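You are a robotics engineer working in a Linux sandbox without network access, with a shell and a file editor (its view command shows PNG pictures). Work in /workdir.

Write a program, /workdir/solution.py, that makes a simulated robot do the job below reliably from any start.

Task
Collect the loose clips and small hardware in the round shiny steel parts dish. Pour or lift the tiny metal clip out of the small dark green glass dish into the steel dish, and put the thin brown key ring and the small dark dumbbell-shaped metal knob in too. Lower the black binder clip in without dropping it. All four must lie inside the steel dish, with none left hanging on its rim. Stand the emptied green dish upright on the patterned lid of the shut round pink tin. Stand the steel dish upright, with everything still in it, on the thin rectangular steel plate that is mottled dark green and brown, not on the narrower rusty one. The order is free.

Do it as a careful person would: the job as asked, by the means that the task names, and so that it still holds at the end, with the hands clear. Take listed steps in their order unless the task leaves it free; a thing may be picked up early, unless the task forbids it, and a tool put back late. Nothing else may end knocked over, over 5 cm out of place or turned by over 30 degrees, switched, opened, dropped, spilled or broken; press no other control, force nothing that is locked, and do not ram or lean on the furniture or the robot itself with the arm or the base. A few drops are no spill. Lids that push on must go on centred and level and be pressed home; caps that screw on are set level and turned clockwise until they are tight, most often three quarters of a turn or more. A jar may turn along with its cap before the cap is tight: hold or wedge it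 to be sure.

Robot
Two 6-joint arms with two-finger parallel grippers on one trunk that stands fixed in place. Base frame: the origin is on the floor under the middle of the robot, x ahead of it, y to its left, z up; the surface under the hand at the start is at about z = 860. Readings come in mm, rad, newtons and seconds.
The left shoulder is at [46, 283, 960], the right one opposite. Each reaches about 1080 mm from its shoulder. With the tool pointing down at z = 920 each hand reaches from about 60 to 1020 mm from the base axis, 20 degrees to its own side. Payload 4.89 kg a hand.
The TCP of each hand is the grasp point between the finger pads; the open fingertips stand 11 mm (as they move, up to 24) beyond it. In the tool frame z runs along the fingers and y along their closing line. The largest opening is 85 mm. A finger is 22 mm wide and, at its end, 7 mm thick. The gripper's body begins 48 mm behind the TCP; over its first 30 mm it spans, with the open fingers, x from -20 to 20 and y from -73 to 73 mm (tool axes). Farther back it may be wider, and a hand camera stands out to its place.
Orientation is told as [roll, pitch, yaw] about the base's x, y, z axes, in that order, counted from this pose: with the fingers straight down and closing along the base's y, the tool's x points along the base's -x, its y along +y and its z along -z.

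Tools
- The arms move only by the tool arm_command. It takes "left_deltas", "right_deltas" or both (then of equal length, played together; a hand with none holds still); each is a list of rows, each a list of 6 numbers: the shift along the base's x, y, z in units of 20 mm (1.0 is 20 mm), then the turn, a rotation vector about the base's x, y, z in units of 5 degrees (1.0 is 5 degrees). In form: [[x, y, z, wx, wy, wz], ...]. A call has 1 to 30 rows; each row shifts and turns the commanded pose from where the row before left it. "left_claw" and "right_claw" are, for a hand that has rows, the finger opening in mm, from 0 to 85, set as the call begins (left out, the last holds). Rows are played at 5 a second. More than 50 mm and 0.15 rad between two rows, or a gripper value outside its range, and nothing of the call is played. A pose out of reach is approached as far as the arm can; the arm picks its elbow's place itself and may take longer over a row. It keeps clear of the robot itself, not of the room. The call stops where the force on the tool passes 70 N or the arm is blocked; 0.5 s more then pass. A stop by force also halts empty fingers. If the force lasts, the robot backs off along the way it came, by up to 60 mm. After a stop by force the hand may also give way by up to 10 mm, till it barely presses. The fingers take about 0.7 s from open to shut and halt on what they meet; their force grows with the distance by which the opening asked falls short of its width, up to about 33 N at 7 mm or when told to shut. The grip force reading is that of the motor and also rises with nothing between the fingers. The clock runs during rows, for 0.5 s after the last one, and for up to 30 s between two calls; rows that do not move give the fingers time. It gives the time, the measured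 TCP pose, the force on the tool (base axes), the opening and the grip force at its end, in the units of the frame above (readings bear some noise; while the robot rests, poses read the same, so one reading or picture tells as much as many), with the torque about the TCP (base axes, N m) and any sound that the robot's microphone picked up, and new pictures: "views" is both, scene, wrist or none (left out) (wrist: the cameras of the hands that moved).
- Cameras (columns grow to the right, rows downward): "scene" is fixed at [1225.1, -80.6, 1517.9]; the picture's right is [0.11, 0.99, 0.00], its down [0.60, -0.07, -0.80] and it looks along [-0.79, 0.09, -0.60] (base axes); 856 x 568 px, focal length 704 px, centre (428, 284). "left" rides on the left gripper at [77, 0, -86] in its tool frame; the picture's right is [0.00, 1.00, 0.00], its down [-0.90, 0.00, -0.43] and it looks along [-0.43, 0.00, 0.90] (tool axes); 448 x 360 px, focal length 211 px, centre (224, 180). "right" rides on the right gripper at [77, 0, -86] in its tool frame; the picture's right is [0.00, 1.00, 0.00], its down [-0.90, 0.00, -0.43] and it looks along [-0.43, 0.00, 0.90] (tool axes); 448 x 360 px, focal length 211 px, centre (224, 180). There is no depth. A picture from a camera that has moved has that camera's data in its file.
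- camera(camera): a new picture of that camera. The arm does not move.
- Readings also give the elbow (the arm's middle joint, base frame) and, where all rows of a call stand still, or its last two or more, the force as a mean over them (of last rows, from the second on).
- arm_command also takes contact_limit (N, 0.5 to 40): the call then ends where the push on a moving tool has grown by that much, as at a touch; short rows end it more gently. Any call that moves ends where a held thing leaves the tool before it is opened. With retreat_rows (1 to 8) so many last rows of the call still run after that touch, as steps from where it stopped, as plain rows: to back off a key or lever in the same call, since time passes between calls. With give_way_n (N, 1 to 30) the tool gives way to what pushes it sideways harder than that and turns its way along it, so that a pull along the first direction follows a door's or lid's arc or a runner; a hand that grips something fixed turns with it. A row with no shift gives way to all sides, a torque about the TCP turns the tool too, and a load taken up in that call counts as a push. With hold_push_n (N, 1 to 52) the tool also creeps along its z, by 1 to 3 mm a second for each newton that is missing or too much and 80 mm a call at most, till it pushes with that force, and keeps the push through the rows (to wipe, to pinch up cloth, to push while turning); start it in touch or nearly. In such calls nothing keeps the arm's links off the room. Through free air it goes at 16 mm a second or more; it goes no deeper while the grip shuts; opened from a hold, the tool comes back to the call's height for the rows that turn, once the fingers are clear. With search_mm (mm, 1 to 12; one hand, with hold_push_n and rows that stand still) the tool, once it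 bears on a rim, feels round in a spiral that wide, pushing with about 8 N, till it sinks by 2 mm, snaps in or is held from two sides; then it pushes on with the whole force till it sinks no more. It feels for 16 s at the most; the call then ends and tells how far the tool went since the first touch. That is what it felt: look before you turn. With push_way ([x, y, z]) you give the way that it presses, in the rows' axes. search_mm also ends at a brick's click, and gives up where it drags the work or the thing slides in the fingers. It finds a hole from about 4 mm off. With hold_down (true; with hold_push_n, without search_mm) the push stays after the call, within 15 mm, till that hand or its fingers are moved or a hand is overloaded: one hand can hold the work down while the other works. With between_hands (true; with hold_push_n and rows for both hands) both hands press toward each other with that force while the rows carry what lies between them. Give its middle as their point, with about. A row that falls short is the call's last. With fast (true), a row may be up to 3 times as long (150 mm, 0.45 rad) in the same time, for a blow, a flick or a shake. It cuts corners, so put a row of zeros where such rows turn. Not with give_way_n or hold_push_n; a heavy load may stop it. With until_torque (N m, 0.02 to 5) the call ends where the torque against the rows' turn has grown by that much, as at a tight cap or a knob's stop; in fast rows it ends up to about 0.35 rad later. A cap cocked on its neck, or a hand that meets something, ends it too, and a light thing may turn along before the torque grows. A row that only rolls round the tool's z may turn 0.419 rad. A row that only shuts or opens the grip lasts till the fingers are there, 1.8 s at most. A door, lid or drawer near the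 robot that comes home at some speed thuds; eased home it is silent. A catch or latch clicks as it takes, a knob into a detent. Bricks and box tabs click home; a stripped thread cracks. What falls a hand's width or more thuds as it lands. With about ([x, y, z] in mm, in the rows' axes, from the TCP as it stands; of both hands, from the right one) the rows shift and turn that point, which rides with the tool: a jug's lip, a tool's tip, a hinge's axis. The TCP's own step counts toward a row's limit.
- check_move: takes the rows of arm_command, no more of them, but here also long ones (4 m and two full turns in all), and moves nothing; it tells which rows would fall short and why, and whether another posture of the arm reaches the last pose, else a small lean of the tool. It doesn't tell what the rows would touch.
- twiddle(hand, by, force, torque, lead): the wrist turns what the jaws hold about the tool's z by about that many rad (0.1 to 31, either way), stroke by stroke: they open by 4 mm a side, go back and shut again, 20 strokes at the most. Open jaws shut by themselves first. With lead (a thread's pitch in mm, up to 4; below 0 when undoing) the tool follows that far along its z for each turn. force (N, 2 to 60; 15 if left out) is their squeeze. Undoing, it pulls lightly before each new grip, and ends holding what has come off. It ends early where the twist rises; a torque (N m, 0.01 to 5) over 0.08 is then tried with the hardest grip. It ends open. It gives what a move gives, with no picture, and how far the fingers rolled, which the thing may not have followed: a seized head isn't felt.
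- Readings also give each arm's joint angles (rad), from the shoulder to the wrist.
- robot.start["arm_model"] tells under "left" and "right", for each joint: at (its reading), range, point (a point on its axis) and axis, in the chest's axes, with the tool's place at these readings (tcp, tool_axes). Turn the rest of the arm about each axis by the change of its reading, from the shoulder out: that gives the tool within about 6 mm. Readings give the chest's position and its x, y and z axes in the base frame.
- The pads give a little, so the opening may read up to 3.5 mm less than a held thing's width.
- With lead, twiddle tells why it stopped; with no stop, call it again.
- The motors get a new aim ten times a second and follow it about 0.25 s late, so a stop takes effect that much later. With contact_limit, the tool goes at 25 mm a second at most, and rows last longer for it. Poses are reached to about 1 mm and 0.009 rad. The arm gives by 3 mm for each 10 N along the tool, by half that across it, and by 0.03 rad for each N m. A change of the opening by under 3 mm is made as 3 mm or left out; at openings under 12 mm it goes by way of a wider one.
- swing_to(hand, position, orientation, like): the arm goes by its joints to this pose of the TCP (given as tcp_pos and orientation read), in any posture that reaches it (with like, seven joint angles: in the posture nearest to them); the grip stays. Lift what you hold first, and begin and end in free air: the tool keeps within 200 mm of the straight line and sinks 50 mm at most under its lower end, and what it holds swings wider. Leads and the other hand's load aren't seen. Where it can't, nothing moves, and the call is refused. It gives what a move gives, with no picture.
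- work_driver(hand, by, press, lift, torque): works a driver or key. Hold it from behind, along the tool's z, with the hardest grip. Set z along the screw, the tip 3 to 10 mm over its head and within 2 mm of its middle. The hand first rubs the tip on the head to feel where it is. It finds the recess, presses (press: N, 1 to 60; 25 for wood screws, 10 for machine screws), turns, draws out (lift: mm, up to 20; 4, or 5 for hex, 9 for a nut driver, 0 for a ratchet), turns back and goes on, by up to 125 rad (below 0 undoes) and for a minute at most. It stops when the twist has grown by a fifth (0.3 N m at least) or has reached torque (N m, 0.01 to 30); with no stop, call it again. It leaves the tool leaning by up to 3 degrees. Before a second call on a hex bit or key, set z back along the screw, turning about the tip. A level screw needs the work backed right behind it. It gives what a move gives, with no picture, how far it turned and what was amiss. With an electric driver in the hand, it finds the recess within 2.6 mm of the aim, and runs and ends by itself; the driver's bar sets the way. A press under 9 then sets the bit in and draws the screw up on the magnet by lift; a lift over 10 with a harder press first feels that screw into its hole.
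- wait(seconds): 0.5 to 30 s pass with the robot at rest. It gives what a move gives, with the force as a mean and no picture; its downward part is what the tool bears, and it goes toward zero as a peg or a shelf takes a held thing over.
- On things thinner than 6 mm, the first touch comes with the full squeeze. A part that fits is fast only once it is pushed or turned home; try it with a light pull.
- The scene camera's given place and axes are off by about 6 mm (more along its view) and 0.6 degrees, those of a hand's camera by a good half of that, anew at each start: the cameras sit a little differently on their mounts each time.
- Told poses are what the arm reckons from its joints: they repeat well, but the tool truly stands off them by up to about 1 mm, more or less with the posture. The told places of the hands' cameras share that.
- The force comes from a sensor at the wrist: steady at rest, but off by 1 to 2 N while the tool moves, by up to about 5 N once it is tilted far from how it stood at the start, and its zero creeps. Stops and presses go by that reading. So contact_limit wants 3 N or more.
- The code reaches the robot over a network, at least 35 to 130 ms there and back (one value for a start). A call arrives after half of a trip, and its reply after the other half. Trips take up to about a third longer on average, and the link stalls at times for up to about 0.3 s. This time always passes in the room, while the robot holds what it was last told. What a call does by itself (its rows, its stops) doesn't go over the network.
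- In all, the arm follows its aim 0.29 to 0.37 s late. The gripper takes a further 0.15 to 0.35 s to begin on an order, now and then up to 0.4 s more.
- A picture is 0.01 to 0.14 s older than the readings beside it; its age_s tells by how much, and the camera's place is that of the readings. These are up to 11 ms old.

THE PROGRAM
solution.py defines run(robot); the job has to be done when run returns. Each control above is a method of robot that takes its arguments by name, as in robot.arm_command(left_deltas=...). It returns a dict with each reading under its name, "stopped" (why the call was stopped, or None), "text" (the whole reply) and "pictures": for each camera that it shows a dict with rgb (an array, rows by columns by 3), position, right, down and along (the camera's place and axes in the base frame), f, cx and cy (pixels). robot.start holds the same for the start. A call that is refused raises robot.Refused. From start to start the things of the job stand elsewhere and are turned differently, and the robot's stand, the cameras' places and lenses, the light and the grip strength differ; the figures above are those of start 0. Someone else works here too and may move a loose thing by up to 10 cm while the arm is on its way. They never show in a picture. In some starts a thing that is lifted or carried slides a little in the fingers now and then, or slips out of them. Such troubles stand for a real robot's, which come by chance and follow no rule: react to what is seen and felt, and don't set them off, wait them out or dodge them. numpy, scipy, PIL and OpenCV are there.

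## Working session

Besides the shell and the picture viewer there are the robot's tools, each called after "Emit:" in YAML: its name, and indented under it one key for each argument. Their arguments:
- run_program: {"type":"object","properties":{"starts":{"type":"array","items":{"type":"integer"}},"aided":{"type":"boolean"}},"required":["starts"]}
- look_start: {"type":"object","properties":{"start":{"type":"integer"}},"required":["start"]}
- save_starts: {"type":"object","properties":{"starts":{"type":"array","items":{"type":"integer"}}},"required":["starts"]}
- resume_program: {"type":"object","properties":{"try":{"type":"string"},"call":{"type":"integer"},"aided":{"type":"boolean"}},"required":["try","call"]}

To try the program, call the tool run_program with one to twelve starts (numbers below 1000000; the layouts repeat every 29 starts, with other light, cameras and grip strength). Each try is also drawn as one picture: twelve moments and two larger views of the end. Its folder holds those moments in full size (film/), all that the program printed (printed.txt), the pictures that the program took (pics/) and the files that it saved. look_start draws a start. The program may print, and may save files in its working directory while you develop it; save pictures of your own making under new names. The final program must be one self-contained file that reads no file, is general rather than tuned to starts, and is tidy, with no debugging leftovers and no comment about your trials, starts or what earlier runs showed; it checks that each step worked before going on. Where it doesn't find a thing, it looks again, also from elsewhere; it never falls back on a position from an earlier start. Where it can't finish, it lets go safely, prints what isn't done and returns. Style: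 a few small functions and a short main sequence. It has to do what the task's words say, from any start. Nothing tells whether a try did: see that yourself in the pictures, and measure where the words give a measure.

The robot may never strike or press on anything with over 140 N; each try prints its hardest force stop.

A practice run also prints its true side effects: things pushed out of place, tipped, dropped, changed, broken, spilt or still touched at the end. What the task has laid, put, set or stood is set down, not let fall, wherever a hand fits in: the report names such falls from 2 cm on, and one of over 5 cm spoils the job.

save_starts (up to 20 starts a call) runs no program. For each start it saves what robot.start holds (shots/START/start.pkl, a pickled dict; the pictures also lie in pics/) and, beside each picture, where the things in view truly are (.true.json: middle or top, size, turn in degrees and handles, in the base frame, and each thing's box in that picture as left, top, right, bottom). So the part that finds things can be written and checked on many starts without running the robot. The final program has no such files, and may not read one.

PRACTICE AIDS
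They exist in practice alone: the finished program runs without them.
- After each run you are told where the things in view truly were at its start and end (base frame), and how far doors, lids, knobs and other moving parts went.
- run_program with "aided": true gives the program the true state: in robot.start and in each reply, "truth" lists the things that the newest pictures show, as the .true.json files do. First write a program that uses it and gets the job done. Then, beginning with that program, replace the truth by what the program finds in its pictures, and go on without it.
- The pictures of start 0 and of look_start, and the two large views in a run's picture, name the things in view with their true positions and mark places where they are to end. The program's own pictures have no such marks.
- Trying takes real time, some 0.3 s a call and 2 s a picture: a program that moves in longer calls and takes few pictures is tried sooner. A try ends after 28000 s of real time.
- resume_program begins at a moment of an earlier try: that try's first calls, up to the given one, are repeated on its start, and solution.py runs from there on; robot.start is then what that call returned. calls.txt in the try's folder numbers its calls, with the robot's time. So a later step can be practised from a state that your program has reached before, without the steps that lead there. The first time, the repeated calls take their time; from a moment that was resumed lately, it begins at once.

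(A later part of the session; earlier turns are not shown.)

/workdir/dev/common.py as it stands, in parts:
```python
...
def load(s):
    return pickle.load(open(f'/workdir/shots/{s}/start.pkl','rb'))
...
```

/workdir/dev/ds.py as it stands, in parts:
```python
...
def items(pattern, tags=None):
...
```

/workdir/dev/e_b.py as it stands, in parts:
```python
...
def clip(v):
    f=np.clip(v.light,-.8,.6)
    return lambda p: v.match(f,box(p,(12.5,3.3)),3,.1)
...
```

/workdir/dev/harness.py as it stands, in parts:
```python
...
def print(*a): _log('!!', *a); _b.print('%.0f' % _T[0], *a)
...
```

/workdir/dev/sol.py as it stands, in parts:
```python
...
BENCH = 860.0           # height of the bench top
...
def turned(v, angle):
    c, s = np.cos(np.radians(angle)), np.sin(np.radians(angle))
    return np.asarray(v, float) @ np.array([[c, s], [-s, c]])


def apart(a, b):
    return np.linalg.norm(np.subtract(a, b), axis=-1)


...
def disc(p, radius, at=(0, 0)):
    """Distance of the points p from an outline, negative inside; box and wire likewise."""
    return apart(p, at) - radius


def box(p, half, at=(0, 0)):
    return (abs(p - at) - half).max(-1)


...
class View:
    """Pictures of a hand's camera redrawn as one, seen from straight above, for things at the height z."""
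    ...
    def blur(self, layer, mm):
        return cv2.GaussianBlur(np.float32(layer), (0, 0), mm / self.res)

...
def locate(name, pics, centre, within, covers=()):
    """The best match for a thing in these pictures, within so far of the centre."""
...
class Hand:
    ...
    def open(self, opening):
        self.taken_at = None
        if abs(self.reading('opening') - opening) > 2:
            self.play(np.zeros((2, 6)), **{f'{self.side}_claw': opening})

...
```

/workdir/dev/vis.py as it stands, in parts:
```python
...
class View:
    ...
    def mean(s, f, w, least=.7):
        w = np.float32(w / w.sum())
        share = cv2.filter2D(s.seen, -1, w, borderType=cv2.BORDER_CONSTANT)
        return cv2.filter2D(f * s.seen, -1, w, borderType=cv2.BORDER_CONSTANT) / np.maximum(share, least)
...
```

View /workdir/dev/a.png

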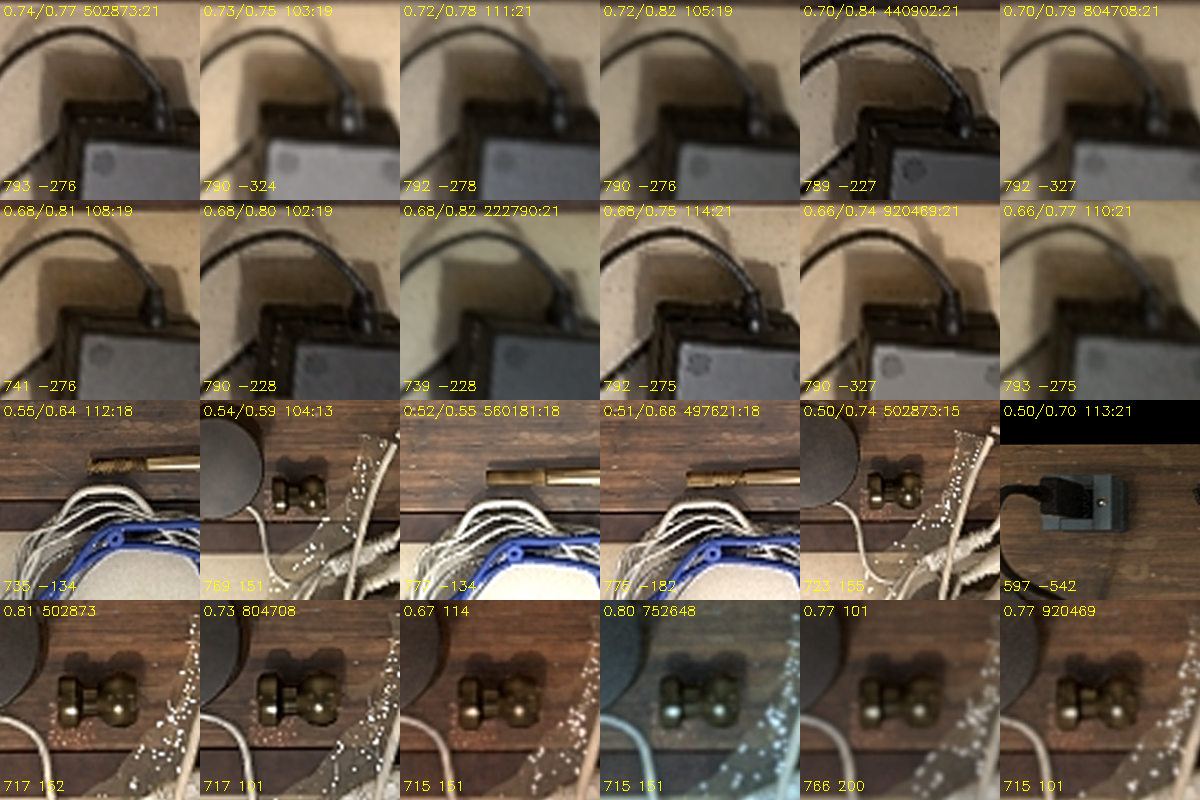

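```bash
cd /workdir/dev; wc -l sol.py; cat sol.py
```

```text
659 sol.py
"""Gathers four small parts in the steel dish, then stands the green dish on the tin and the steel dish on the plate.

Lengths are in mm and angles in degrees, in the base frame. Things are found by their colour and outline in the
hand cameras' pictures, heights are found by touch, and a step that goes wrong is begun again from a new look.
"""
from collections import namedtuple
from itertools import combinations

import cv2
import numpy as np
from scipy.optimize import least_squares
from scipy.spatial.transform import Rotation

BENCH = 860.0           # height of the bench top
RIM = BENCH + 42        # height of the steel dish's rim
FLOOR = BENCH + 14.5    # height of the steel dish's floor
TRAVEL = BENCH + 170    # height of the TCP at which an empty hand clears all that stands on the bench
REACH = 810.0           # how far from its shoulder a hand can go at that height
CAMERA = 77.0           # how far a hand's camera stands from its TCP, towards the robot at yaw 0
TRIES = 4


class Mishap(Exception):
    """A step did not go as it should."""


class Slip(Mishap):
    """What a hand held has left it."""


# ---------------------------------------------------------------- geometry

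def turned(v, angle):
    c, s = np.cos(np.radians(angle)), np.sin(np.radians(angle))
    return np.asarray(v, float) @ np.array([[c, s], [-s, c]])


def apart(a, b):
    return np.linalg.norm(np.subtract(a, b), axis=-1)


def ramp(x, zero, one):
    return np.clip((x - zero) / (one - zero), 0, 1)


def grid(half, res):
    steps = np.arange(-int(half / res), int(half / res) + 1) * res
    return np.stack(np.meshgrid(steps, steps, indexing='ij'), -1)


def disc(p, radius, at=(0, 0)):
    """Distance of the points p from an outline, negative inside; box and wire likewise."""
    return apart(p, at) - radius


def box(p, half, at=(0, 0)):
    return (abs(p - at) - half).max(-1)


def wire(p, a, b):
    way = np.subtract(b, a)
    return apart(p, a + np.clip((p - a) @ way / (way @ way), 0, 1)[..., None] * way)


# ---------------------------------------------------------------- pictures

def axes(pic):
    return np.array([pic['right'], pic['down'], pic['along']])


def tones(rgb):
    """Lightness, redness and yellowness of each pixel, as log ratios."""
    log = np.log(rgb.astype(np.float32) + 8)
    return np.dstack([log.mean(2), log[..., 0] - log[..., 1], log[..., 1] - log[..., 2]])


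def against_wood(image, wood):
    """Tones counted from those of the bench's wood in the same picture, given roughly what these are."""
    image = image - wood
    light, red, yellow = cv2.split(image)
    wooden = (light > -.9) & (red > -.11) & (red < .4) & (yellow > -.2) & (abs(red - yellow) < .17)
    return image - np.median(image[wooden], 0) if wooden.any() else image


def seen_at(pic, points, covers):
    """The picture's tones at these points, and whether it shows them. Covers are discs (xy, z, radius) in the way."""
    ray = points - pic['position']
    u, v = (ray @ pic[axis] / np.maximum(ray @ pic['along'], 1) for axis in ('right', 'down'))
    col, row = np.float32([pic['cx'] + pic['f'] * u - .5, pic['cy'] + pic['f'] * v - .5])
    rows, cols = pic['rgb'].shape[:2]
    clear_of_fingers = v < .12 + np.maximum(abs(u) - .57, 0) / 1.5
    shown = (col > 0) & (col < cols - 1) & (row > 0) & (row < rows - 1) & clear_of_fingers
    for xy, level, radius in covers:
        crossing = pic['position'] + ray * (level - pic['position'][2]) / ray[..., 2:]
        shown &= apart(crossing[..., :2], xy) > radius
    return cv2.remap(pic['tones'], col, row, cv2.INTER_LINEAR, borderMode=cv2.BORDER_REPLICATE), shown


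def summed(layer, weights):
    return cv2.filter2D(np.float32(layer), -1, np.float32(weights), borderType=cv2.BORDER_CONSTANT)


class View:
    """Pictures of a hand's camera redrawn as one, seen from straight above, for things at the height z."""

    def __init__(self, pics, centre, half, z, res, covers=()):
        self.xy, self.res, self.all_round = grid(half, res) + centre, res, len(pics) > 1
        images, shown = map(np.array, zip(*(seen_at(pic, np.insert(self.xy, 2, z, -1), covers) for pic in pics)))
        weights = np.float32(shown[..., None] + .001)
        self.seen = np.float32(shown.any(0))
        self.light, self.red, self.yellow = cv2.split((images * weights).sum(0) / weights.sum(0))
        self.green = self.yellow - self.red

    def cropped(self):
        col, row, cols, rows = cv2.boundingRect(np.uint8(self.seen))
        for name in ('xy', 'seen', 'light', 'red', 'yellow', 'green'):
            setattr(self, name, getattr(self, name)[row:row + rows + 2, col:col + cols + 2])
        return self

    def blur(self, layer, mm):
        return cv2.GaussianBlur(np.float32(layer), (0, 0), mm / self.res)

    def fine(self, layer, mm):
        """What stands out of a layer and is narrower than mm."""
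        width = round(mm / self.res) | 1
        return cv2.morphologyEx(layer, cv2.MORPH_TOPHAT, cv2.getStructuringElement(cv2.MORPH_ELLIPSE, (width, width)))

    def match(self, layer, outline, margin, noise, in_sight=.8):
        """For each place, from 0 to 1: how well the layer is high inside the outline and low in a margin round it."""
        inside = ramp(outline, self.res / 2, -self.res / 2)
        around = ramp(outline - margin, self.res / 2, -self.res / 2) - inside
        sums = np.dstack([self.seen, self.seen * layer, self.seen * layer ** 2])
        a, b = (summed(sums, weights / weights.sum()) for weights in (inside, around))
        shown = ramp(np.minimum(a, b)[..., 0], 0, in_sight)
        a, b = (m[..., 1:] / np.maximum(m[..., :1], .01) for m in (a, b))
        mean, square = cv2.split((a + b) / 2)
        return ((a - b)[..., 0] / 2 / np.sqrt(abs(square - mean ** 2) + noise ** 2)).clip(0) * shown

    def circle(self, p, radius):
        """For each place, from 0 to 1: how well the edges run along a circle round it."""
        slopes = [a + 1j * b for a, b in map(np.gradient, (self.blur(self.light, 1), self.blur(3 * self.red, 1)))]
        edges = self.seen * sum(s ** 2 for s in slopes) / (sum(abs(s) ** 2 for s in slopes) + .02 ** 2)
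        band = ramp(abs(disc(p, radius)), 2.5, 1)
        wanted = band * np.exp(2j * np.arctan2(p[..., 1], p[..., 0]))
        agreement = summed(edges.real, wanted.real) + summed(edges.imag, wanted.imag)
        return agreement.clip(0) / summed(self.seen, band).clip(.7 * band.sum())


def remounted(pic, error):
    """The picture with its camera's told place shifted and turned by the error of the mount."""
    right, down, along = Rotation.from_rotvec(error[3:], degrees=True).as_matrix() @ axes(pic)
    return dict(pic, position=pic['position'] + error[:3] @ axes(pic), right=right, down=down, along=along)


def on_bench(pic, xy, error):
    """Where points that a picture seems to show on the bench lie, given the error of the mount."""
    true = remounted(pic, error)
    rays = (np.insert(xy, 2, BENCH, -1) - pic['position']) @ axes(pic).T @ axes(true)
    return (true['position'] + rays * (BENCH - true['position'][2]) / rays[:, 2:])[:, :2]


def same_spots(one, other):
    """Spots of the wood's grain in one view, and where the other view shows them."""
    grain = [v.blur(v.light, 1) - v.blur(v.light, 6) for v in (one, other)]
    wood = [v.seen * (abs(v.blur(v.red, 3)) < .12) * (abs(v.blur(v.light, 3)) < .7) for v in (one, other)]
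    mask = np.pad(cv2.erode(np.uint8(wood[0] * wood[1]), np.ones((25, 25)))[32:-32, 32:-32], 32)
    spots = cv2.goodFeaturesToTrack(grain[0], 80, .01, 15, mask=mask, blockSize=7)
    pairs = []
    for c, r in [] if spots is None else np.int32(spots[:, 0]):
        patch, window = grain[0][r - 14:r + 15, c - 14:c + 15], grain[1][r - 32:r + 33, c - 32:c + 33]
        _, likeness, _, (dc, dr) = cv2.minMaxLoc(cv2.matchTemplate(window, patch, cv2.TM_CCOEFF_NORMED))
        if likeness > .6:
            pairs.append([one.xy[r, c], one.xy[r + dr - 18, c + dc - 18]])
    return np.reshape(pairs, (-1, 2, 2))


def mount_error(pics, centre):
    """The error of a camera's mount under which the grain lines up in all of its pictures."""
    views = [(pic, View([pic], centre, 260, BENCH, 1.0)) for pic in pics]
    pairs = [(p, q, same_spots(a, b)) for (p, a), (q, b) in combinations(views, 2)]

    def misfit(error):
        gaps = [(on_bench(p, xy[:, 0], error) - on_bench(q, xy[:, 1], error)).ravel() for p, q, xy in pairs]
        return np.concatenate([error / np.repeat([6, .6], 3), *gaps])

    return least_squares(misfit, least_squares(misfit, np.zeros(6), loss='soft_l1').x, loss='cauchy').x


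# ---------------------------------------------------------------- what the things look like
# Each of these takes a view and gives a function that scores every place in it, for points p in the thing's own axes.

def pink_rim(v):
    pink = ramp(v.red - v.yellow, .4, .8)
    return lambda p: v.match(pink, abs(disc(p, 50.5)) - 4.5, 6, .15, in_sight=.4)


def steel_rim(v):
    grey = np.clip(-v.red, -.05, .2)

    def score(p):
        wall = np.where(disc(p, 62) > 0, disc(p, 74), np.inf)
        return np.sqrt(v.match(grey, wall, 9, .02, in_sight=.5) * v.circle(p, 74))
    return score


def green_disc(v):
    green = v.blur(v.green, 1.5).clip(0, .25) * ramp(v.yellow, .25, .12)
    return lambda p: v.match(green, disc(p, 43), 8, .05)


def mottled_oblong(v):
    dull = ramp(v.yellow, .2, .08) * ramp(v.light, .3, .1) * ramp(v.blur(v.green, 6), .26, .2)
    green = ramp(v.blur(v.green, 2), 0, .1) * ramp(v.blur(v.red, 2), 0, -.08) * dull
    return lambda p: v.match(green, box(p, (82, 36)), 10, .15, in_sight=.17 if v.all_round else .8)


def olive_dumbbell(v):
    olive = v.blur(v.green, 1).clip(0, .2) * ramp(v.red, -.28, -.18)
    dark = ramp(v.blur(v.light, 4.5), .1, -.2)

    def score(p):
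        ball, waist, foot = disc(p, 11, (7.5, 0)), box(p, (15, 6.5)), box(p, (4.3, 10.7), (-12.2, 0))
        return v.match(olive, np.minimum.reduce([ball, waist, foot]).clip(p[..., 0] - 15.5), 9, .03) * dark
    return score


def black_block_with_handles(v):
    bright = v.fine(v.light, 6)
    black = np.clip(bright - v.light - v.blur(v.red, 1.5), .1, .75)
    wires = v.blur(bright.clip(0, .6), 2.2)

    def score(p):
        side = np.dstack([p[..., 0], abs(p[..., 1])])
        bow = np.where(p[..., 0] > 20, abs(disc(p, 12, (26, 0))), np.inf)
        handle = np.minimum.reduce([wire(side, (-10, 8), (7, 5)), wire(side, (7, 5), (20, 10)), bow])
        return np.sqrt(v.match(black, box(p, (13.5, 25), (1.5, 0)), 14, .06) * v.match(wires, handle - 2.5, 20, .04))
    return score


def loop_with_key(v):
    glints = (v.fine(v.light, 12) - .3).clip(0)
    brass = v.fine(v.blur(v.yellow + .5 * v.green, .9), 12) + .3 * glints
    brass = cv2.morphologyEx(brass, cv2.MORPH_TOPHAT, np.ones((1, 41)))   # without the gaps between the planks
    uncluttered = .7 + .3 * v.blur((abs(v.blur(v.red, 3)) < .15) & (abs(v.blur(v.green, 3)) < .12), 25)

    def score(p):
        loops = np.minimum(abs(disc(p, 12.9, (-38.3, 1.9))) - 1.1, abs(disc(p, 5.5, (-28.8, 9.7))) - 1.8)
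        key = np.minimum(wire(p, (-25.7, 6.2), (0, 0)) - 2, disc(p, 4.3))
        return np.minimum(v.match(brass.clip(0, .12), loops, 4, .015), v.match(brass.clip(0, .25), key, 4, .015))
    return lambda p: np.maximum(score(p), score(p * (1, -1))) * uncluttered


def pale_bar(v):
    pale = v.light.clip(-.8, .6) - 3 * v.yellow.clip(-.2, .05)
    not_green = ramp(v.blur(v.red, 2), -.28, -.21)
    return lambda p: v.match(pale, box(p, (13.5, 3.5)), 5, .15) * not_green


# How a thing looks, at which height, how far its outline and margin reach, which turns to try, and the least score.
Look = namedtuple('Look', 'scorer height reach angles least')
LOOKS = {
    'tin': Look(pink_rim, 19, 63, [0], .45),
    'steel dish': Look(steel_rim, 42, 85, [0], .55),
    'green dish': Look(green_disc, 11, 53, [0], .55),
    'plate': Look(mottled_oblong, 2, 105, range(0, 180, 6), .6),
    'knob': Look(olive_dumbbell, 11, 30, range(0, 360, 10), .66),
    'binder clip': Look(black_block_with_handles, 14, 62, range(0, 360, 8), .6),
    'key ring': Look(loop_with_key, 3, 58, range(0, 360, 8), .38),
    'metal clip': Look(pale_bar, 12, 24, range(0, 180, 6), .7),
}
Sighting = namedtuple('Sighting', 'score xy angle')


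def locate(name, pics, centre, within, covers=()):
    """The best match for a thing in these pictures, within so far of the centre."""
    look = LOOKS[name]
    view = View(pics, centre, within + look.reach, BENCH + look.height, 1.5, covers).cropped()
    score, near = look.scorer(view), apart(view.xy, centre) <= within
    best = Sighting(0, np.array(centre, float), 0)
    for angle in look.angles:
        scores = score(turned(grid(look.reach, view.res), -angle)) * near
        if scores.max() > best.score:
            best = Sighting(scores.max(), view.xy[np.unravel_index(scores.argmax(), scores.shape)], angle)
    return best


def not_bare(pic, xy):
    """Whether something warm in colour or dark lies at this place on the steel dish's floor."""
    view = View([pic], xy, 30, FLOOR + 4, 1.0)
    odd = (view.fine(view.blur(view.red + view.yellow, .7), 16) > .12) | (view.light < -.6)
    return (odd * view.seen)[apart(view.xy, xy) < 14].sum() > 20


# ---------------------------------------------------------------- the hands

def fingertips(opening):
    """How far the fingertips stand beyond the TCP."""
    return np.interp(opening, [0, 12, 25, 40, 60, 85], [23.7, 24.1, 23.7, 22.2, 18.7, 11])


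class Hand:
    def __init__(self, robot, side):
        self.robot, self.side, self.sign = robot, side, 1 if side == 'left' else -1
        self.reply, self.error = robot.start, np.zeros(6)
        self.wood = self.taken_at = None

    def reading(self, name):
        return np.array(self.reply[f'{self.side}_{name}'], float)

    @property
    def pos(self):
        return self.reading('tcp_pos')

    @property
    def yaw(self):
        return np.degrees(self.reading('orientation')[2])

    def play(self, rows, **options):
        """Plays the rows and tells whether they were stopped."""
        for first in range(0, len(rows), 30):
            self.reply = self.robot.arm_command(**{f'{self.side}_deltas': rows[first:first + 30].tolist()}, **options)
            if self.taken_at is not None and self.reading('opening') < 1.5:
                self.taken_at = None
                raise Slip('it slipped out of the fingers')
            if self.reply['stopped']:
                return True
        return False

    def rows_to(self, pos, yaw, lean, step):
        now = np.degrees(self.reading('orientation'))
        goal = np.array([now[0] if lean is None else lean, 0, now[2] if yaw is None else yaw])
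        count = int(max(apart(pos, self.pos) / step, apart(goal, now) / 8)) + 1
        way = Rotation.from_euler('xyz', np.linspace(now, goal, count + 1), degrees=True)
        turns = (way[1:] * way[:-1].inv()).as_rotvec(degrees=True)
        return np.c_[np.tile((pos - self.pos) / count / 20, (count, 1)), turns / 5]

    def move(self, pos, yaw=None, lean=None, step=45):
        """A straight move through free air."""
        if self.play(self.rows_to(pos, yaw, lean, step)) or apart(self.pos, pos) > 6:
            raise Mishap(f'the {self.side} hand did not get to its place')

    def rise_to(self, z, step=12):
        self.move([*self.pos[:2], z], step=step)

    def feel_to(self, pos, force=3):
        """Goes on to pos till it touches something, slowly over the last stretch, and tells whether it did."""
        slow_from = pos + (self.pos - pos) * min(1, 14 / apart(pos, self.pos))
        return (self.play(self.rows_to(slow_from, None, None, 5), contact_limit=force)
                or self.play(self.rows_to(pos, None, None, 2), contact_limit=force))

    def open(self, opening):
        self.taken_at = None
        if abs(self.reading('opening') - opening) > 2:
            self.play(np.zeros((2, 6)), **{f'{self.side}_claw': opening})

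    def grasp(self, least, most):
        """Shuts the fingers, which have to halt on something of the right width."""
        before = float(self.reading('opening'))
        self.open(0)
        if not least < self.reading('opening') < most:
            self.open(min(before, 85))
            raise Mishap('the fingers did not shut on it')
        self.taken_at = self.pos, self.yaw

    def carry(self, xy, yaw=None, step=20):
        """A level move. Tall things stand at the back of the bench, so the far end of the way runs straight along x."""
        near, far = sorted([self.pos[:2], xy], key=lambda end: end[0])
        z = self.pos[2]
        if apart(near, far) > 40:
            self.move([far[0] - min(130, .6 * (far[0] - near[0])), far[1], z], step=step)
        self.move([*xy, z], yaw, step=step)

    def travel(self, xy, yaw=0, lean=0, z=TRAVEL):
        """Moves the empty hand above all that stands on the bench."""
        if self.pos[2] < TRAVEL - 25:
            self.rise_to(TRAVEL, step=25)
        self.move([*xy, z], yaw, lean)

    def park(self):
        place = [350, self.sign * 480, TRAVEL + 70]
        if apart(self.pos, place) > 6:
            self.travel(place[:2], z=place[2])

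    def picture(self):
        pic = self.robot.camera(camera=self.side)['pictures'][self.side]
        image = tones(pic['rgb'])
        if self.wood is None:   # the first picture is one of the bench's wood, and tells this camera's colour cast
            self.wood = np.median(image[20:200, 80:-80], (0, 1))
        return dict(remounted(pic, self.error), tones=against_wood(image, self.wood))

    def look_down(self, xy, yaw=0, z=TRAVEL):
        """A picture from nearly straight above xy."""
        shoulder = np.array([46, self.sign * 283])
        way = xy + turned((CAMERA - 30, 0), yaw) - shoulder
        self.travel(shoulder + way * min(1, REACH / apart(way, 0)), yaw, z=z)
        return self.picture()

    def calibrate(self, spot):
        """Finds the error of the camera's mount from views of the bench round this spot."""
        poses = ((0, 70), 0, 50), ((-50, 0), -80, -20), ((0, -70), 0, -20), ((50, 0), 80, -20), ((0, 0), 0, 10)
        self.error = mount_error([self.look_down(spot + shift, yaw, TRAVEL + up) for shift, yaw, up in poses], spot)

    def put_back(self):
        """Sets what the hand still holds down where it was taken from, and lets go."""
        if self.taken_at is not None:
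            pos, yaw = self.taken_at
            self.rise_to(max(self.pos[2], pos[2] + 45))
            self.carry(pos[:2], yaw)
            self.feel_to(pos - (0, 0, 4))
            self.open(float(self.reading('opening')) + 16)


# ---------------------------------------------------------------- finding things

class Bench:
    """The two hands, the pictures of the last sweep, where each thing was last seen, and the parts still to get."""

    def __init__(self, robot):
        self.hands = Hand(robot, 'left'), Hand(robot, 'right')
        self.robot, self.sweep, self.sweeps = robot, [], 0
        self.known, self.loose = {}, set(PARTS)

    def hand_for(self, y):
        """The hand on that side; the other one goes out of its way."""
        hand, other = self.hands if y > 0 else self.hands[::-1]
        other.park()
        return hand

    def covers(self, name):
        """The steel dish, whose reflections could be taken for other things."""
        xy = self.known.get('steel dish')
        return [] if xy is None or name == 'steel dish' else [(xy, RIM, 78), (xy, BENCH, 62)]

    def look_around(self):
        """Pictures of the whole bench, each time from somewhat other places."""
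        shift = turned((50, 0), 100 * self.sweeps) if self.sweeps else np.zeros(2)
        spots = [shift + (x, y) for y in (380, 130, -130, -380) for x in (310, 490, 670)]
        self.sweep = [(xy, self.hand_for(xy[1]).look_down(xy, z=TRAVEL + 40)) for xy in spots]
        self.sweeps += 1

    def likely_places(self, name):
        found = [locate(name, [pic], xy + (20, 0), 190, self.covers(name)) for xy, pic in self.sweep]
        places = []
        for seen in sorted(found, key=lambda seen: -seen.score):
            if seen.score > .7 * LOOKS[name].least and all(apart(seen.xy, xy) > 50 for xy in places):
                places.append(seen.xy)
        return places[:4]

    def pictures_of(self, name, xy):
        """One from straight above xy, or four from all round where the plate may lie under the steel dish."""
        hand, dish = self.hand_for(xy[1]), self.known.get('steel dish', np.inf)
        if name == 'plate' and apart(dish, xy) < 150:
            sides = (90, 0), (270, 0), (180, 45), (0, 135)
            return [hand.look_down(dish + turned((165, 0), side), yaw) for side, yaw in sides]
        return [hand.look_down(xy)]

    def look_over(self, name, xy):
        """The thing as seen from close above it, or None. Just where it is expected, a fainter match will do."""
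        for _ in range(3):
            seen = locate(name, self.pictures_of(name, xy), xy, 100, self.covers(name))
            expected = apart(seen.xy, self.known.get(name, np.inf)) < 8
            if seen.score > LOOKS[name].least * (.7 if expected else 1) and apart(seen.xy, xy) < 25:
                self.known[name] = seen.xy
                return seen
            if seen.score < .8 * LOOKS[name].least or apart(seen.xy, xy) < 10:
                break
            xy = seen.xy
        return None

    def search(self, name):
        """Places to look at: where the thing was and round about, then the likely ones of a new sweep."""
        if name in self.known:
            xy = self.known[name]
            yield from [xy] + [xy + turned((90, 0), angle) for angle in (180, 90, 0, 270)]
        elif self.sweep:
            yield from self.likely_places(name)
        if name != 'metal clip':   # too much else on the bench looks like the small clip
            self.look_around()
            yield from self.likely_places(name)

    def find(self, name):
        for xy in self.search(name):
            seen = self.look_over(name, xy)
            if seen:
                return seen
        raise Mishap(f'the {name} was not found')

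    def loose_part_at(self, xy, within):
        """Whether a part that is not yet in the steel dish may lie there."""
        return any(apart(self.known.get(name, xy), xy) < within for name in self.loose)

    def still_there(self, hand, name, covers=()):
        """Whether a loaded hand sees the thing where it was last seen; if it is elsewhere, that is noted."""
        was = self.known[name]
        seen = locate(name, [hand.picture()], was, 120, covers)
        if seen.score < .8 * LOOKS[name].least:
            raise Mishap(f'the {name} is out of sight')
        self.known[name] = seen.xy
        return apart(seen.xy, was) < 6


# ---------------------------------------------------------------- the steps

# Opening to come down with, width, height of the fingertips in the grasp, and place and direction in the steel dish.
Part = namedtuple('Part', 'opening width gap slot angle')
PARTS = {
    'key ring': Part(26, 8.5, .2, (-31, 21), 90),
    'metal clip': Part(30, 8.5, 2.5, (-6, -28), None),
    'knob': Part(38, 22, 1.0, (22, -24), None),
    'binder clip': Part(64, 50, 1.0, (12, 16), 90),   # last, as its handle stands above the rim
}

# Where on the wall to pinch (radius, height), the wall's lean and width, its stand, and how high above that to carry.
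Dish = namedtuple('Dish', 'radius height lean width onto clearance')
DISHES = {'green dish': Dish(38, 2, 15, 8.5, 'tin', 20), 'steel dish': Dish(64, 21, 20, 3, 'plate', 22)}


def pick_up(hand, part, seen, attempt):
    """Takes a part across its width, with the hand's camera on the side away from the middle of the bench.

    Further attempts come the other way round or with the fingers closer together, in case something is in the way.
    """
    middle = np.copysign(30, -seen.xy[1])
    yaw = (seen.angle - middle + 90) % 180 + middle - 90
    if attempt % 2 and abs(yaw) > 60:
        yaw -= np.copysign(180, yaw)
    opening = part.opening if attempt < 2 else (part.opening + part.width) / 2
    tips = fingertips(opening)
    hand.travel(seen.xy, yaw)
    hand.open(opening)
    hand.rise_to(RIM + 8 + tips, step=30)
    if not hand.feel_to([*seen.xy, BENCH - 4 + tips]) or hand.pos[2] > BENCH + 9 + tips:
        raise Mishap('the fingers did not come down beside it')
    hand.rise_to(hand.pos[2] - tips + fingertips(part.width) + part.gap)
    hand.grasp(.7 * part.width, part.width + 5)
    hand.rise_to(RIM + 6 + fingertips(part.width) + part.gap)


def carry_over_dish(bench, hand, slot, yaw):
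    """Brings the held part above its place in the steel dish, following the dish if that has been moved."""
    for _ in range(TRIES):
        hand.carry(bench.known['steel dish'] + slot, yaw)
        if bench.still_there(hand, 'steel dish'):
            return
    raise Mishap('the steel dish is not where it was')


def lower_in(bench, hand, part, yaw):
    """Lowers the held part on to the steel dish's floor, at another spot if something lies in the way."""
    above, floor = hand.pos[2], FLOOR + fingertips(part.width) + part.gap
    for turn in (0, 30, -30, 70, -70, 180):
        carry_over_dish(bench, hand, turned(part.slot, turn), yaw)
        if hand.feel_to([*hand.pos[:2], floor - 6]) and hand.pos[2] < floor + 12:
            hand.open(part.width + 8)
            return hand.rise_to(above + 12)
        hand.rise_to(above)
    raise Mishap('it did not come to rest in the steel dish')


def collect(bench, name, attempt):
    part, dish = PARTS[name], bench.find('steel dish')
    if name == 'metal clip' and name not in bench.known:
        bench.known[name] = bench.find('green dish').xy
    seen = bench.find(name)
    hand = bench.hand_for(2 * seen.xy[1] + dish.xy[1])
    try:
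        pick_up(hand, part, seen, attempt)
        yaw = hand.yaw + part.angle - seen.angle if part.angle else hand.yaw
        lower_in(bench, hand, part, np.copysign(90, np.sin(np.radians(yaw))))
        if not not_bare(hand.picture(), hand.pos[:2]):
            raise Slip('it is not where it was let go')
    except Slip:
        bench.known[name] = hand.pos[:2]
        if apart(hand.pos[:2], bench.known['steel dish']) > 50 or bench.look_over(name, hand.pos[:2]):
            raise
    bench.loose.remove(name)


def pinch(hand, dish, foot, yaw):
    """Takes a dish by its wall, on the hand's own side turned by yaw, and gives the way that the fingers point."""
    lean = -hand.sign * dish.lean
    along = Rotation.from_euler('xyz', [lean, 0, yaw], degrees=True).apply([0, 0, -1])
    goal = foot + np.r_[turned((0, hand.sign * dish.radius), yaw), dish.height] - along * fingertips(24)
    start = goal - along * 50
    hand.travel(start[:2], yaw, lean)
    hand.open(24)
    hand.move(start, step=30)
    if hand.feel_to(goal):
        if hand.pos[2] > goal[2] + 9:
            hand.move(start, step=10)
            raise Mishap('the fingers did not come down over its wall')
        hand.rise_to(hand.pos[2] + .8)
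    hand.grasp(1.5, dish.width + 5)
    return along


def set_on(bench, hand, name, onto, offset):
    """Carries the held dish, whose foot lies at that offset from the TCP, till it rests on the middle of its stand."""
    top = BENCH + LOOKS[onto].height
    for _ in range(TRIES):
        hand.rise_to(top + DISHES[name].clearance - offset[2], step=6)
        hand.carry(bench.known[onto] - offset[:2], step=15)
        rests = hand.feel_to([*hand.pos[:2], top - 6 - offset[2]], force=5)
        hidden = [((hand.pos + offset)[:2], top + LOOKS[name].height, 46)]
        if (onto == 'plate' or bench.still_there(hand, onto, hidden)) and rests:   # the steel dish hides the plate
            return
    raise Mishap(f'it did not come to rest on the {onto}')


def stand(bench, name, onto, attempt):
    target, seen = bench.find(onto), bench.find(name)
    if bench.loose_part_at(target.xy, 85) or bench.loose_part_at(seen.xy, 40):
        raise Mishap('a loose part may be in the way')
    foot = np.r_[seen.xy, BENCH + LOOKS[onto].height * (apart(seen.xy, target.xy) < 55)]
    hand = bench.hand_for(target.xy[1])
    along = pinch(hand, DISHES[name], foot, (0, 35, -35)[attempt % 3])
    offset = foot - hand.pos
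    try:
        set_on(bench, hand, name, onto, offset)
    finally:
        bench.known[name] = (hand.pos + offset)[:2]
    hand.open(24)
    hand.move(hand.pos - along * 50, step=10)
    if apart(bench.find(name).xy, bench.find(onto).xy) > 15:
        raise Mishap(f'it does not stand in the middle of the {onto}')


def calibrate(bench, attempt):
    for side in (1, -1):
        bench.hand_for(side).calibrate(np.array([450. - 30 * attempt, side * 300]))


def withdraw(bench, _attempt):
    for hand in bench.hands:
        hand.park()


def done(bench, what, step, *things):
    """Tries a step till it works, and tells whether it did."""
    for attempt in range(TRIES):
        try:
            for hand in bench.hands:
                hand.put_back()
            step(bench, *things, attempt)
            return True
        except (Mishap, bench.robot.Refused) as mishap:
            print(f'Could not {what}: {mishap}')
    return False


def run(robot):
    bench = Bench(robot)
    steps = [(f'put the {name} in the steel dish', collect, name) for name in PARTS]
    steps += [(f'stand the {name} on the {dish.onto}', stand, name, dish.onto) for name, dish in DISHES.items()]
    done(bench, 'calibrate the cameras', calibrate)
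    for _ in range(2):   # a part that lay too close to a dish can be got at once the dish is on its stand
        steps = [step for step in steps if not done(bench, *step)]
    done(bench, 'withdraw the hands', withdraw)
    print('Not done: ' + '; '.join(step[0] for step in steps) if steps else 'All done.')
```

```bash
cd /workdir/dev; cat e_o.py; echo ------; cat r_o.py; echo ------; cat e_n.py; echo -----; cat ds.py; echo ----; cat e_q.py; nproc; ls ../runs
```

```text
# true and false scores in the first sweep
from ds import *
from sol import *
import sys
cv2.setNumThreads(1)
np.set_printoptions(precision=2,suppress=True,linewidth=220)
out=[]
for pat in sys.argv[2:]:
  for f in sorted(glob.glob('/workdir/runs/%s/data.pkl'%pat)):
    run=f.split('/')[-2]
    if run.endswith(('109','752648')): continue
    its=[]
    for k,d in enumerate(items(run)):
        its.append(d)
        if k>60: break
    first={}
    for d in its:
        for c in d['calls']:
            if c[2]==100 and c[4][0]>LOOKS[c[0]].least: first.setdefault(c[0],c)
    for name,c0 in first.items():
        if name=='metal clip': continue
        res=[(locate(name,[d['pic']],c[1],c[2],c[3]),d['id']) for d in its for c in d['calls'] if c[0]==name and c[2]==190]
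        t=max([(s.score,i) for s,i in res if apart(s.xy,c0[4][1])<30],default=(0,''))
        fa=max([(s.score,i,tuple(s.xy)) for s,i in res if apart(s.xy,c0[4][1])>=50],default=(0,'',0))
        out.append((name,t,fa,c0[4][0]))
pickle.dump(out,open(sys.argv[1],'wb'))
------
import pickle,numpy as np
np.set_printoptions(precision=2,suppress=True,linewidth=220)
o=pickle.load(open('/workdir/dev/h0.pkl','rb'))
for n in sorted({x[0] for x in o}):
    v=[x for x in o if x[0]==n]; t=np.array([x[1][0] for x in v]); f=np.array([x[2][0] for x in v]); c=np.array([x[3] for x in v])
    print(n,len(v),'sweep true',np.percentile(t,[0,10,50]),'false',np.percentile(f,[50,90,100]),'margin',np.sort(t-f)[:3],'close',np.percentile(c,[0,10,50]), v[f.argmax()][2][1], np.round(v[f.argmax()][2][2]))
------
# replays the close looks with the present scorers
from ds import *
from sol import *
import sys, collections
cv2.setNumThreads(1)
np.set_printoptions(precision=2,suppress=True,linewidth=220)
R=collections.defaultdict(list)
for pat in sys.argv[1:]:
  for f in sorted(glob.glob('/workdir/runs/%s/data.pkl'%pat)):
    run=f.split('/')[-2]; its=[]
    for k,d in enumerate(items(run)):
        its.append(d)
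        if k>75: break
    if run.endswith('752648'):
        its+=[d for d in items(run,['stand the green'])]
    for k,d in enumerate(its):
        for name,centre,within,covers,old in d['calls']:
            if within>150: continue
            pics=[d['pic']]
            if name=='plate' and k+3<len(its) and not its[k+1]['calls']: pics=[x['pic'] for x in its[k:k+4]]; key='plate round'
            else: key=name+(' held' if within==120 else '')
            s=locate(name,pics,centre,within,covers)
            R[key].append((s.score,old[0],apart(s.xy,old[1]),d['id'],s.xy))
for k,v in sorted(R.items()):
    a=np.array([x[:3] for x in v]); print(k,len(v),'new pct 0,5,50',np.percentile(a[:,0],[0,5,50]),'old',np.percentile(a[:,1],[0,5,50]))
    for x in sorted(v,key=lambda x:x[0])[:4]+[x for x in v if abs(x[0]-x[1])>.06 or x[2]>4][:8]: print('      %.2f old %.2f moved %.1f'%x[:3],*x[3:])
-----
import pickle, glob, cv2, numpy as np
from sol import tones, against_wood
def items(pattern, tags=None):
    for f in sorted(glob.glob('/workdir/runs/%s/data.pkl' % pattern)):
        wood = {}
        for i, d in enumerate(pickle.load(open(f, 'rb'))):
            skip = tags and not any(d['tag'].startswith(t) for t in tags)
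            if skip and d['cam'] in wood: continue
            d['pic']['rgb'] = cv2.imdecode(d['pic'].pop('png'), 1)
            im = tones(d['pic']['rgb'])
            if d['cam'] not in wood: wood[d['cam']] = np.median(im[20:200, 80:-80], (0, 1))
            if skip: continue
            d['pic']['tones'] = against_wood(im, wood[d['cam']]); d['wood'] = wood[d['cam']]
            d['id'] = f.split('/')[-2] + ':%d' % i
            yield d
----
from ds import *
from sol import *
o=pickle.load(open('h0.pkl','rb'))
def crop(id_,xy,txt,half=40):
    run,k=id_.split(':')
    for i,d in enumerate(items(run)):
        if i==int(k): break
    p=d['pic']; pts=np.insert(grid(half,half/100)+xy,2,871,-1); ray=pts-p['position']
    u,v=(ray@p[a]/(ray@p['along']) for a in ('right','down'))
    im=cv2.remap(p['rgb'],np.float32(p['cx']+p['f']*u-.5),np.float32(p['cy']+p['f']*v-.5),cv2.INTER_CUBIC)[:200,:200,::-1].copy()
    cv2.putText(im,txt,(3,15),0,.45,(0,255,255),1); cv2.putText(im,'%d %d'%tuple(xy),(3,190),0,.45,(0,255,255),1); return im
rows=[]
for n,half,cnt in (('knob',40,12),('binder clip',60,6)):
    v=sorted([x for x in o if x[0]==n],key=lambda x:-x[2][0])[:cnt]
    rows+=[crop(x[2][1],np.array(x[2][2]),'%.2f/%.2f %s'%(x[2][0],x[1][0],x[2][1][9:]),half) for x in v]
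for run in ('017_start502873','017_start804708','015_start114','019_start752648','014_start101','017_start920469'):
    for d in items(run,['put the knob']):
        c=[c for c in d['calls'] if c[0]=='knob' and c[2]==100]
        if c: rows.append(crop(d['id'],c[0][4][1],'%.2f %s'%(c[0][4][0],run[9:]))); break
cv2.imwrite('a.png',np.vstack([np.hstack(rows[i:i+6]) for i in range(0,len(rows),6)]))
2
003_start0
004_start4
005_start11
006_start0
006_start1
006_start2
007_start0
007_start1
007_start2
007_start3
007_start5
007_start6
008_start36
008_start37
008_start38
008_start39
008_start41
008_start42
008_start43
008_start44
008_start45
008_start46
008_start47
008_start48
009_start49
009_start50
010_start31
010_start33
010_start54
011_start51
011_start52
011_start53
011_start55
012_start51
013_start56
013_start57
013_start58
013_start80
014_start100
014_start101
014_start102
014_start103
014_start104
014_start105
014_start106
014_start107
014_start108
014_start109
015_start110
015_start111
015_start112
015_start113
015_start114
015_start115
016_start60
016_start65
016_start70
016_start75
017_start222790
017_start244158
017_start327097
017_start440902
017_start497621
017_start502873
017_start53925
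017_start560181
017_start735593
017_start752648
017_start804708
017_start920469
019_start165727
019_start292748
019_start332331
019_start375046
019_start53925
019_start735593
019_start752648
019_start769157
```

```bash
cd /workdir/dev; cat > k_a.py <<'EOF'
# cache: sweep pictures + close look for the knob and binder
from ds import *
from sol import *
out=[]
for f in sorted(glob.glob('/workdir/runs/01[4579]*/data.pkl')):
    run=f.split('/')[-2]
    if run.endswith(('109','017_start752648')): continue
    its=[]
    for k,d in enumerate(items(run)):
        its.append(d)
        if k>75: break
    rec={'run':run}
    for name in ('knob','binder clip'):
        close=[(d,c) for d in its for c in d['calls'] if c[0]==name and c[2]==100 and c[4][0]>.6]
        sweep=[(d,c) for d in its for c in d['calls'] if c[0]==name and c[2]==190]
        if close: rec[name]=dict(true=close[0][1][4],close=(close[0][0]['id'],close[0][1][:4]),sweep=[(d['id'],c[:4]) for d,c in sweep[:12]])
    ids={i for n in ('knob','binder clip') if n in rec for i,_ in [rec[n]['close']]+rec[n]['sweep']}
    rec['pics']={d['id']:dict(d['pic'],tones=d['pic']['tones'].astype(np.float16)) for d in its if d['id'] in ids}
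    pickle.dump(rec,open('/tmp/k_%s.pkl'%run,'wb'))
EOF
time python k_a.py; ls /tmp/k_*.pkl | wc -l; du -ch /tmp/k_*.pkl | tail -1
```

```text
34
660M	total
real	0m19.761s
user	0m18.941s
sys	0m0.932s
```

```bash
cd /workdir/dev; cat > k_b.py <<'EOF'
import pickle,glob,sys,numpy as np,cv2
import sol
from sol import *
cv2.setNumThreads(1)
np.set_printoptions(precision=2,suppress=True,linewidth=220)
def wooden(v): return v.blur((abs(v.blur(v.red, 3)) < .15) & (abs(v.blur(v.green, 3)) < .12), 25)
def feats(pic,xy,angle):
    v=View([pic],xy,60,BENCH+11,1.5); c=v.xy.shape[0]//2
    p=turned(v.xy-xy,-angle)
    ball, waist, foot = disc(p, 11, (7.5, 0)), box(p, (15, 6.5)), box(p, (4.3, 10.7), (-12.2, 0))
    o=np.minimum.reduce([ball, waist, foot]).clip(p[..., 0] - 15.5)
    ins,ar=(o<0)&(v.seen>0),(o>2)&(o<11)&(v.seen>0)
    return np.array([v.light[ins].mean(),v.light[ar].mean(),v.light[ar].std(),v.red[ins].mean(),v.red[ar].mean(),v.yellow[ins].mean(),v.yellow[ar].mean(),wooden(v)[c,c]])
T,F=[],[]
for f in sorted(glob.glob('/tmp/k_*.pkl'))[int(sys.argv[1])::2]:
    r=pickle.load(open(f,'rb'))
    if 'knob' not in r: continue
    for p in r['pics'].values(): p['tones']=p['tones'].astype(np.float32)
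    k=r['knob']; true=k['true'][1]
    for i,c in [k['close']]+k['sweep']:
        s=locate('knob',[r['pics'][i]],*c[1:])
        if s.score<.5: continue
        (T if apart(s.xy,true)<30 else F).append((s.score,i,s.xy,feats(r['pics'][i],s.xy,s.angle),c[2]))
pickle.dump((T,F),open('/tmp/kb%s.out'%sys.argv[1],'wb'))
EOF
(time python k_b.py 0) 2>&1 | grep real & python k_b.py 1; wait
python - <<'EOF'
import pickle,numpy as np
np.set_printoptions(precision=2,suppress=True,linewidth=220)
T,F=[],[]
for i in '01':
    a,b=pickle.load(open('/tmp/kb%s.out'%i,'rb')); T+=a;F+=b
t=np.array([x[3] for x in T]); print(len(T)); print(np.percentile(t,[0,5,50,95,100],axis=0))
print(len(F))
for x in sorted(F,key=lambda x:-x[0])[:40]: print('%.2f'%x[0],x[1],np.round(x[2]),x[3])
EOF
```

```text
real	1m55.704s
77
[[-0.72 -0.25  0.29 -0.09 -0.11  0.07 -0.16  0.56]
 [-0.62 -0.19  0.3  -0.07 -0.1   0.08 -0.14  0.6 ]
 [-0.46 -0.01  0.34 -0.05 -0.06  0.12 -0.1   0.68]
 [-0.36  0.1   0.52 -0.02 -0.04  0.16 -0.06  0.73]
 [-0.34  0.17  0.6  -0.01 -0.01  0.17 -0.03  0.76]]
114
0.74 017_start502873:21 [ 794. -276.] [-0.67 -0.03  0.54 -0.07 -0.17  0.1  -0.13  0.27]
0.74 019_start375046:21 [ 792. -278.] [-0.56 -0.01  0.5  -0.06 -0.16  0.1  -0.12  0.29]
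0.73 014_start103:19 [ 790. -324.] [-0.62  0.09  0.49 -0.07 -0.16  0.09 -0.13  0.27]
0.72 019_start752648:21 [ 792. -275.] [-0.71 -0.11  0.53 -0.08 -0.16  0.08 -0.12  0.25]
0.72 015_start111:21 [ 792. -278.] [-0.73 -0.08  0.51 -0.09 -0.18  0.08 -0.15  0.19]
0.72 014_start105:19 [ 790. -276.] [-0.62 -0.02  0.53 -0.08 -0.16  0.08 -0.12  0.25]
0.70 017_start440902:21 [ 789. -227.] [-0.6  -0.24  0.67 -0.08 -0.16  0.07 -0.12  0.23]
0.70 017_start804708:21 [ 792. -328.] [-0.58  0.08  0.51 -0.08 -0.17  0.08 -0.13  0.25]
0.68 014_start108:19 [ 741. -276.] [-0.35  0.1   0.52 -0.06 -0.15  0.1  -0.11  0.43]
0.68 014_start102:19 [ 790. -228.] [-0.65 -0.23  0.6  -0.07 -0.16  0.1  -0.11  0.22]
0.68 017_start222790:21 [ 740. -228.] [-0.43 -0.06  0.52 -0.07 -0.15  0.08 -0.1   0.4 ]
0.68 015_start114:21 [ 792. -275.] [-0.7  -0.09  0.59 -0.07 -0.16  0.1  -0.12  0.3 ]
0.66 017_start920469:21 [ 790. -328.] [-0.55 -0.03  0.61 -0.07 -0.15  0.09 -0.1   0.35]
0.66 015_start110:21 [ 794. -275.] [-0.67  0.03  0.46 -0.08 -0.17  0.09 -0.13  0.21]
0.65 015_start113:21 [ 740. -227.] [-0.46 -0.12  0.58 -0.07 -0.15  0.09 -0.09  0.32]
0.64 015_start114:16 [ 298. -169.] [-0.31 -0.08  0.19  0.07  0.02  0.18  0.04  0.95]
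0.63 014_start100:19 [ 790. -278.] [-0.64 -0.11  0.65 -0.05 -0.14  0.11 -0.09  0.43]
0.63 017_start244158:14 [618. 108.] [-1.4  -0.4   0.48  0.13 -0.03  0.25 -0.03  0.72]
0.63 014_start108:12 [615. 109.] [-1.32 -0.41  0.47  0.11 -0.02  0.24 -0.02  0.73]
0.63 019_start165727:21 [ 741. -275.] [-0.62  0.03  0.5  -0.05 -0.16  0.12 -0.09  0.34]
0.63 019_start769157:21 [ 792. -326.] [-0.62 -0.01  0.64 -0.05 -0.15  0.1  -0.1   0.38]
0.63 014_start106:19 [ 790. -328.] [-0.47  0.06  0.59 -0.08 -0.16  0.06 -0.11  0.31]
0.62 019_start332331:20 [ 615. -280.] [-0.66 -0.7   0.35 -0.08 -0.11  0.07 -0.05  0.64]
0.61 015_start113:14 [614. 156.] [-1.28 -0.51  0.49  0.1  -0.02  0.22 -0.03  0.76]
0.61 017_start244158:21 [ 740. -278.] [-0.5  -0.07  0.63 -0.05 -0.14  0.09 -0.09  0.46]
0.61 015_start115:21 [ 794. -328.] [-0.82 -0.08  0.56 -0.05 -0.15  0.11 -0.09  0.28]
0.60 017_start440902:18 [ 790. -198.] [-0.59  0.17  0.66 -0.09 -0.18  0.04 -0.14  0.26]
0.60 014_start103:18 [ 582. -293.] [-0.5  -0.55  0.36 -0.1  -0.12  0.04 -0.06  0.66]
0.59 015_start111:18 [ 789. -250.] [-0.58  0.01  0.61 -0.09 -0.17  0.05 -0.11  0.34]
0.59 017_start53925:20 [ 546. -296.] [-0.5  -0.3   0.2  -0.13 -0.05  0.03  0.02  0.71]
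0.59 017_start222790:14 [614. 166.] [-1.09 -0.43  0.62  0.14  0.01  0.23 -0.01  0.73]
0.59 019_start53925:20 [ 544. -296.] [-0.5  -0.32  0.19 -0.13 -0.06  0.02  0.02  0.71]
0.59 017_start327097:17 [ 532. -232.] [-0.53 -0.41  0.13 -0.12 -0.06  0.05  0.02  0.71]
0.59 017_start222790:20 [ 518. -287.] [-0.61 -0.64  0.31 -0.08 -0.14  0.12 -0.03  0.59]
0.58 014_start107:18 [ 615. -281.] [-0.64 -0.65  0.35 -0.09 -0.11  0.07 -0.05  0.68]
0.58 019_start375046:18 [ 790. -248.] [-0.45  0.09  0.57 -0.07 -0.16  0.06 -0.1   0.39]
0.58 019_start165727:14 [626.  38.] [-0.27 -0.21  0.28  0.01  0.01  0.42  0.16  0.48]
0.58 019_start752648:18 [ 790. -248.] [-0.63  0.01  0.62 -0.08 -0.15  0.07 -0.09  0.38]
0.57 014_start108:16 [ 741. -246.] [-0.29  0.25  0.58 -0.07 -0.15  0.07 -0.08  0.44]
0.57 017_start804708:20 [ 582. -292.] [-0.57 -0.53  0.36 -0.11 -0.1   0.03 -0.06  0.62]
```

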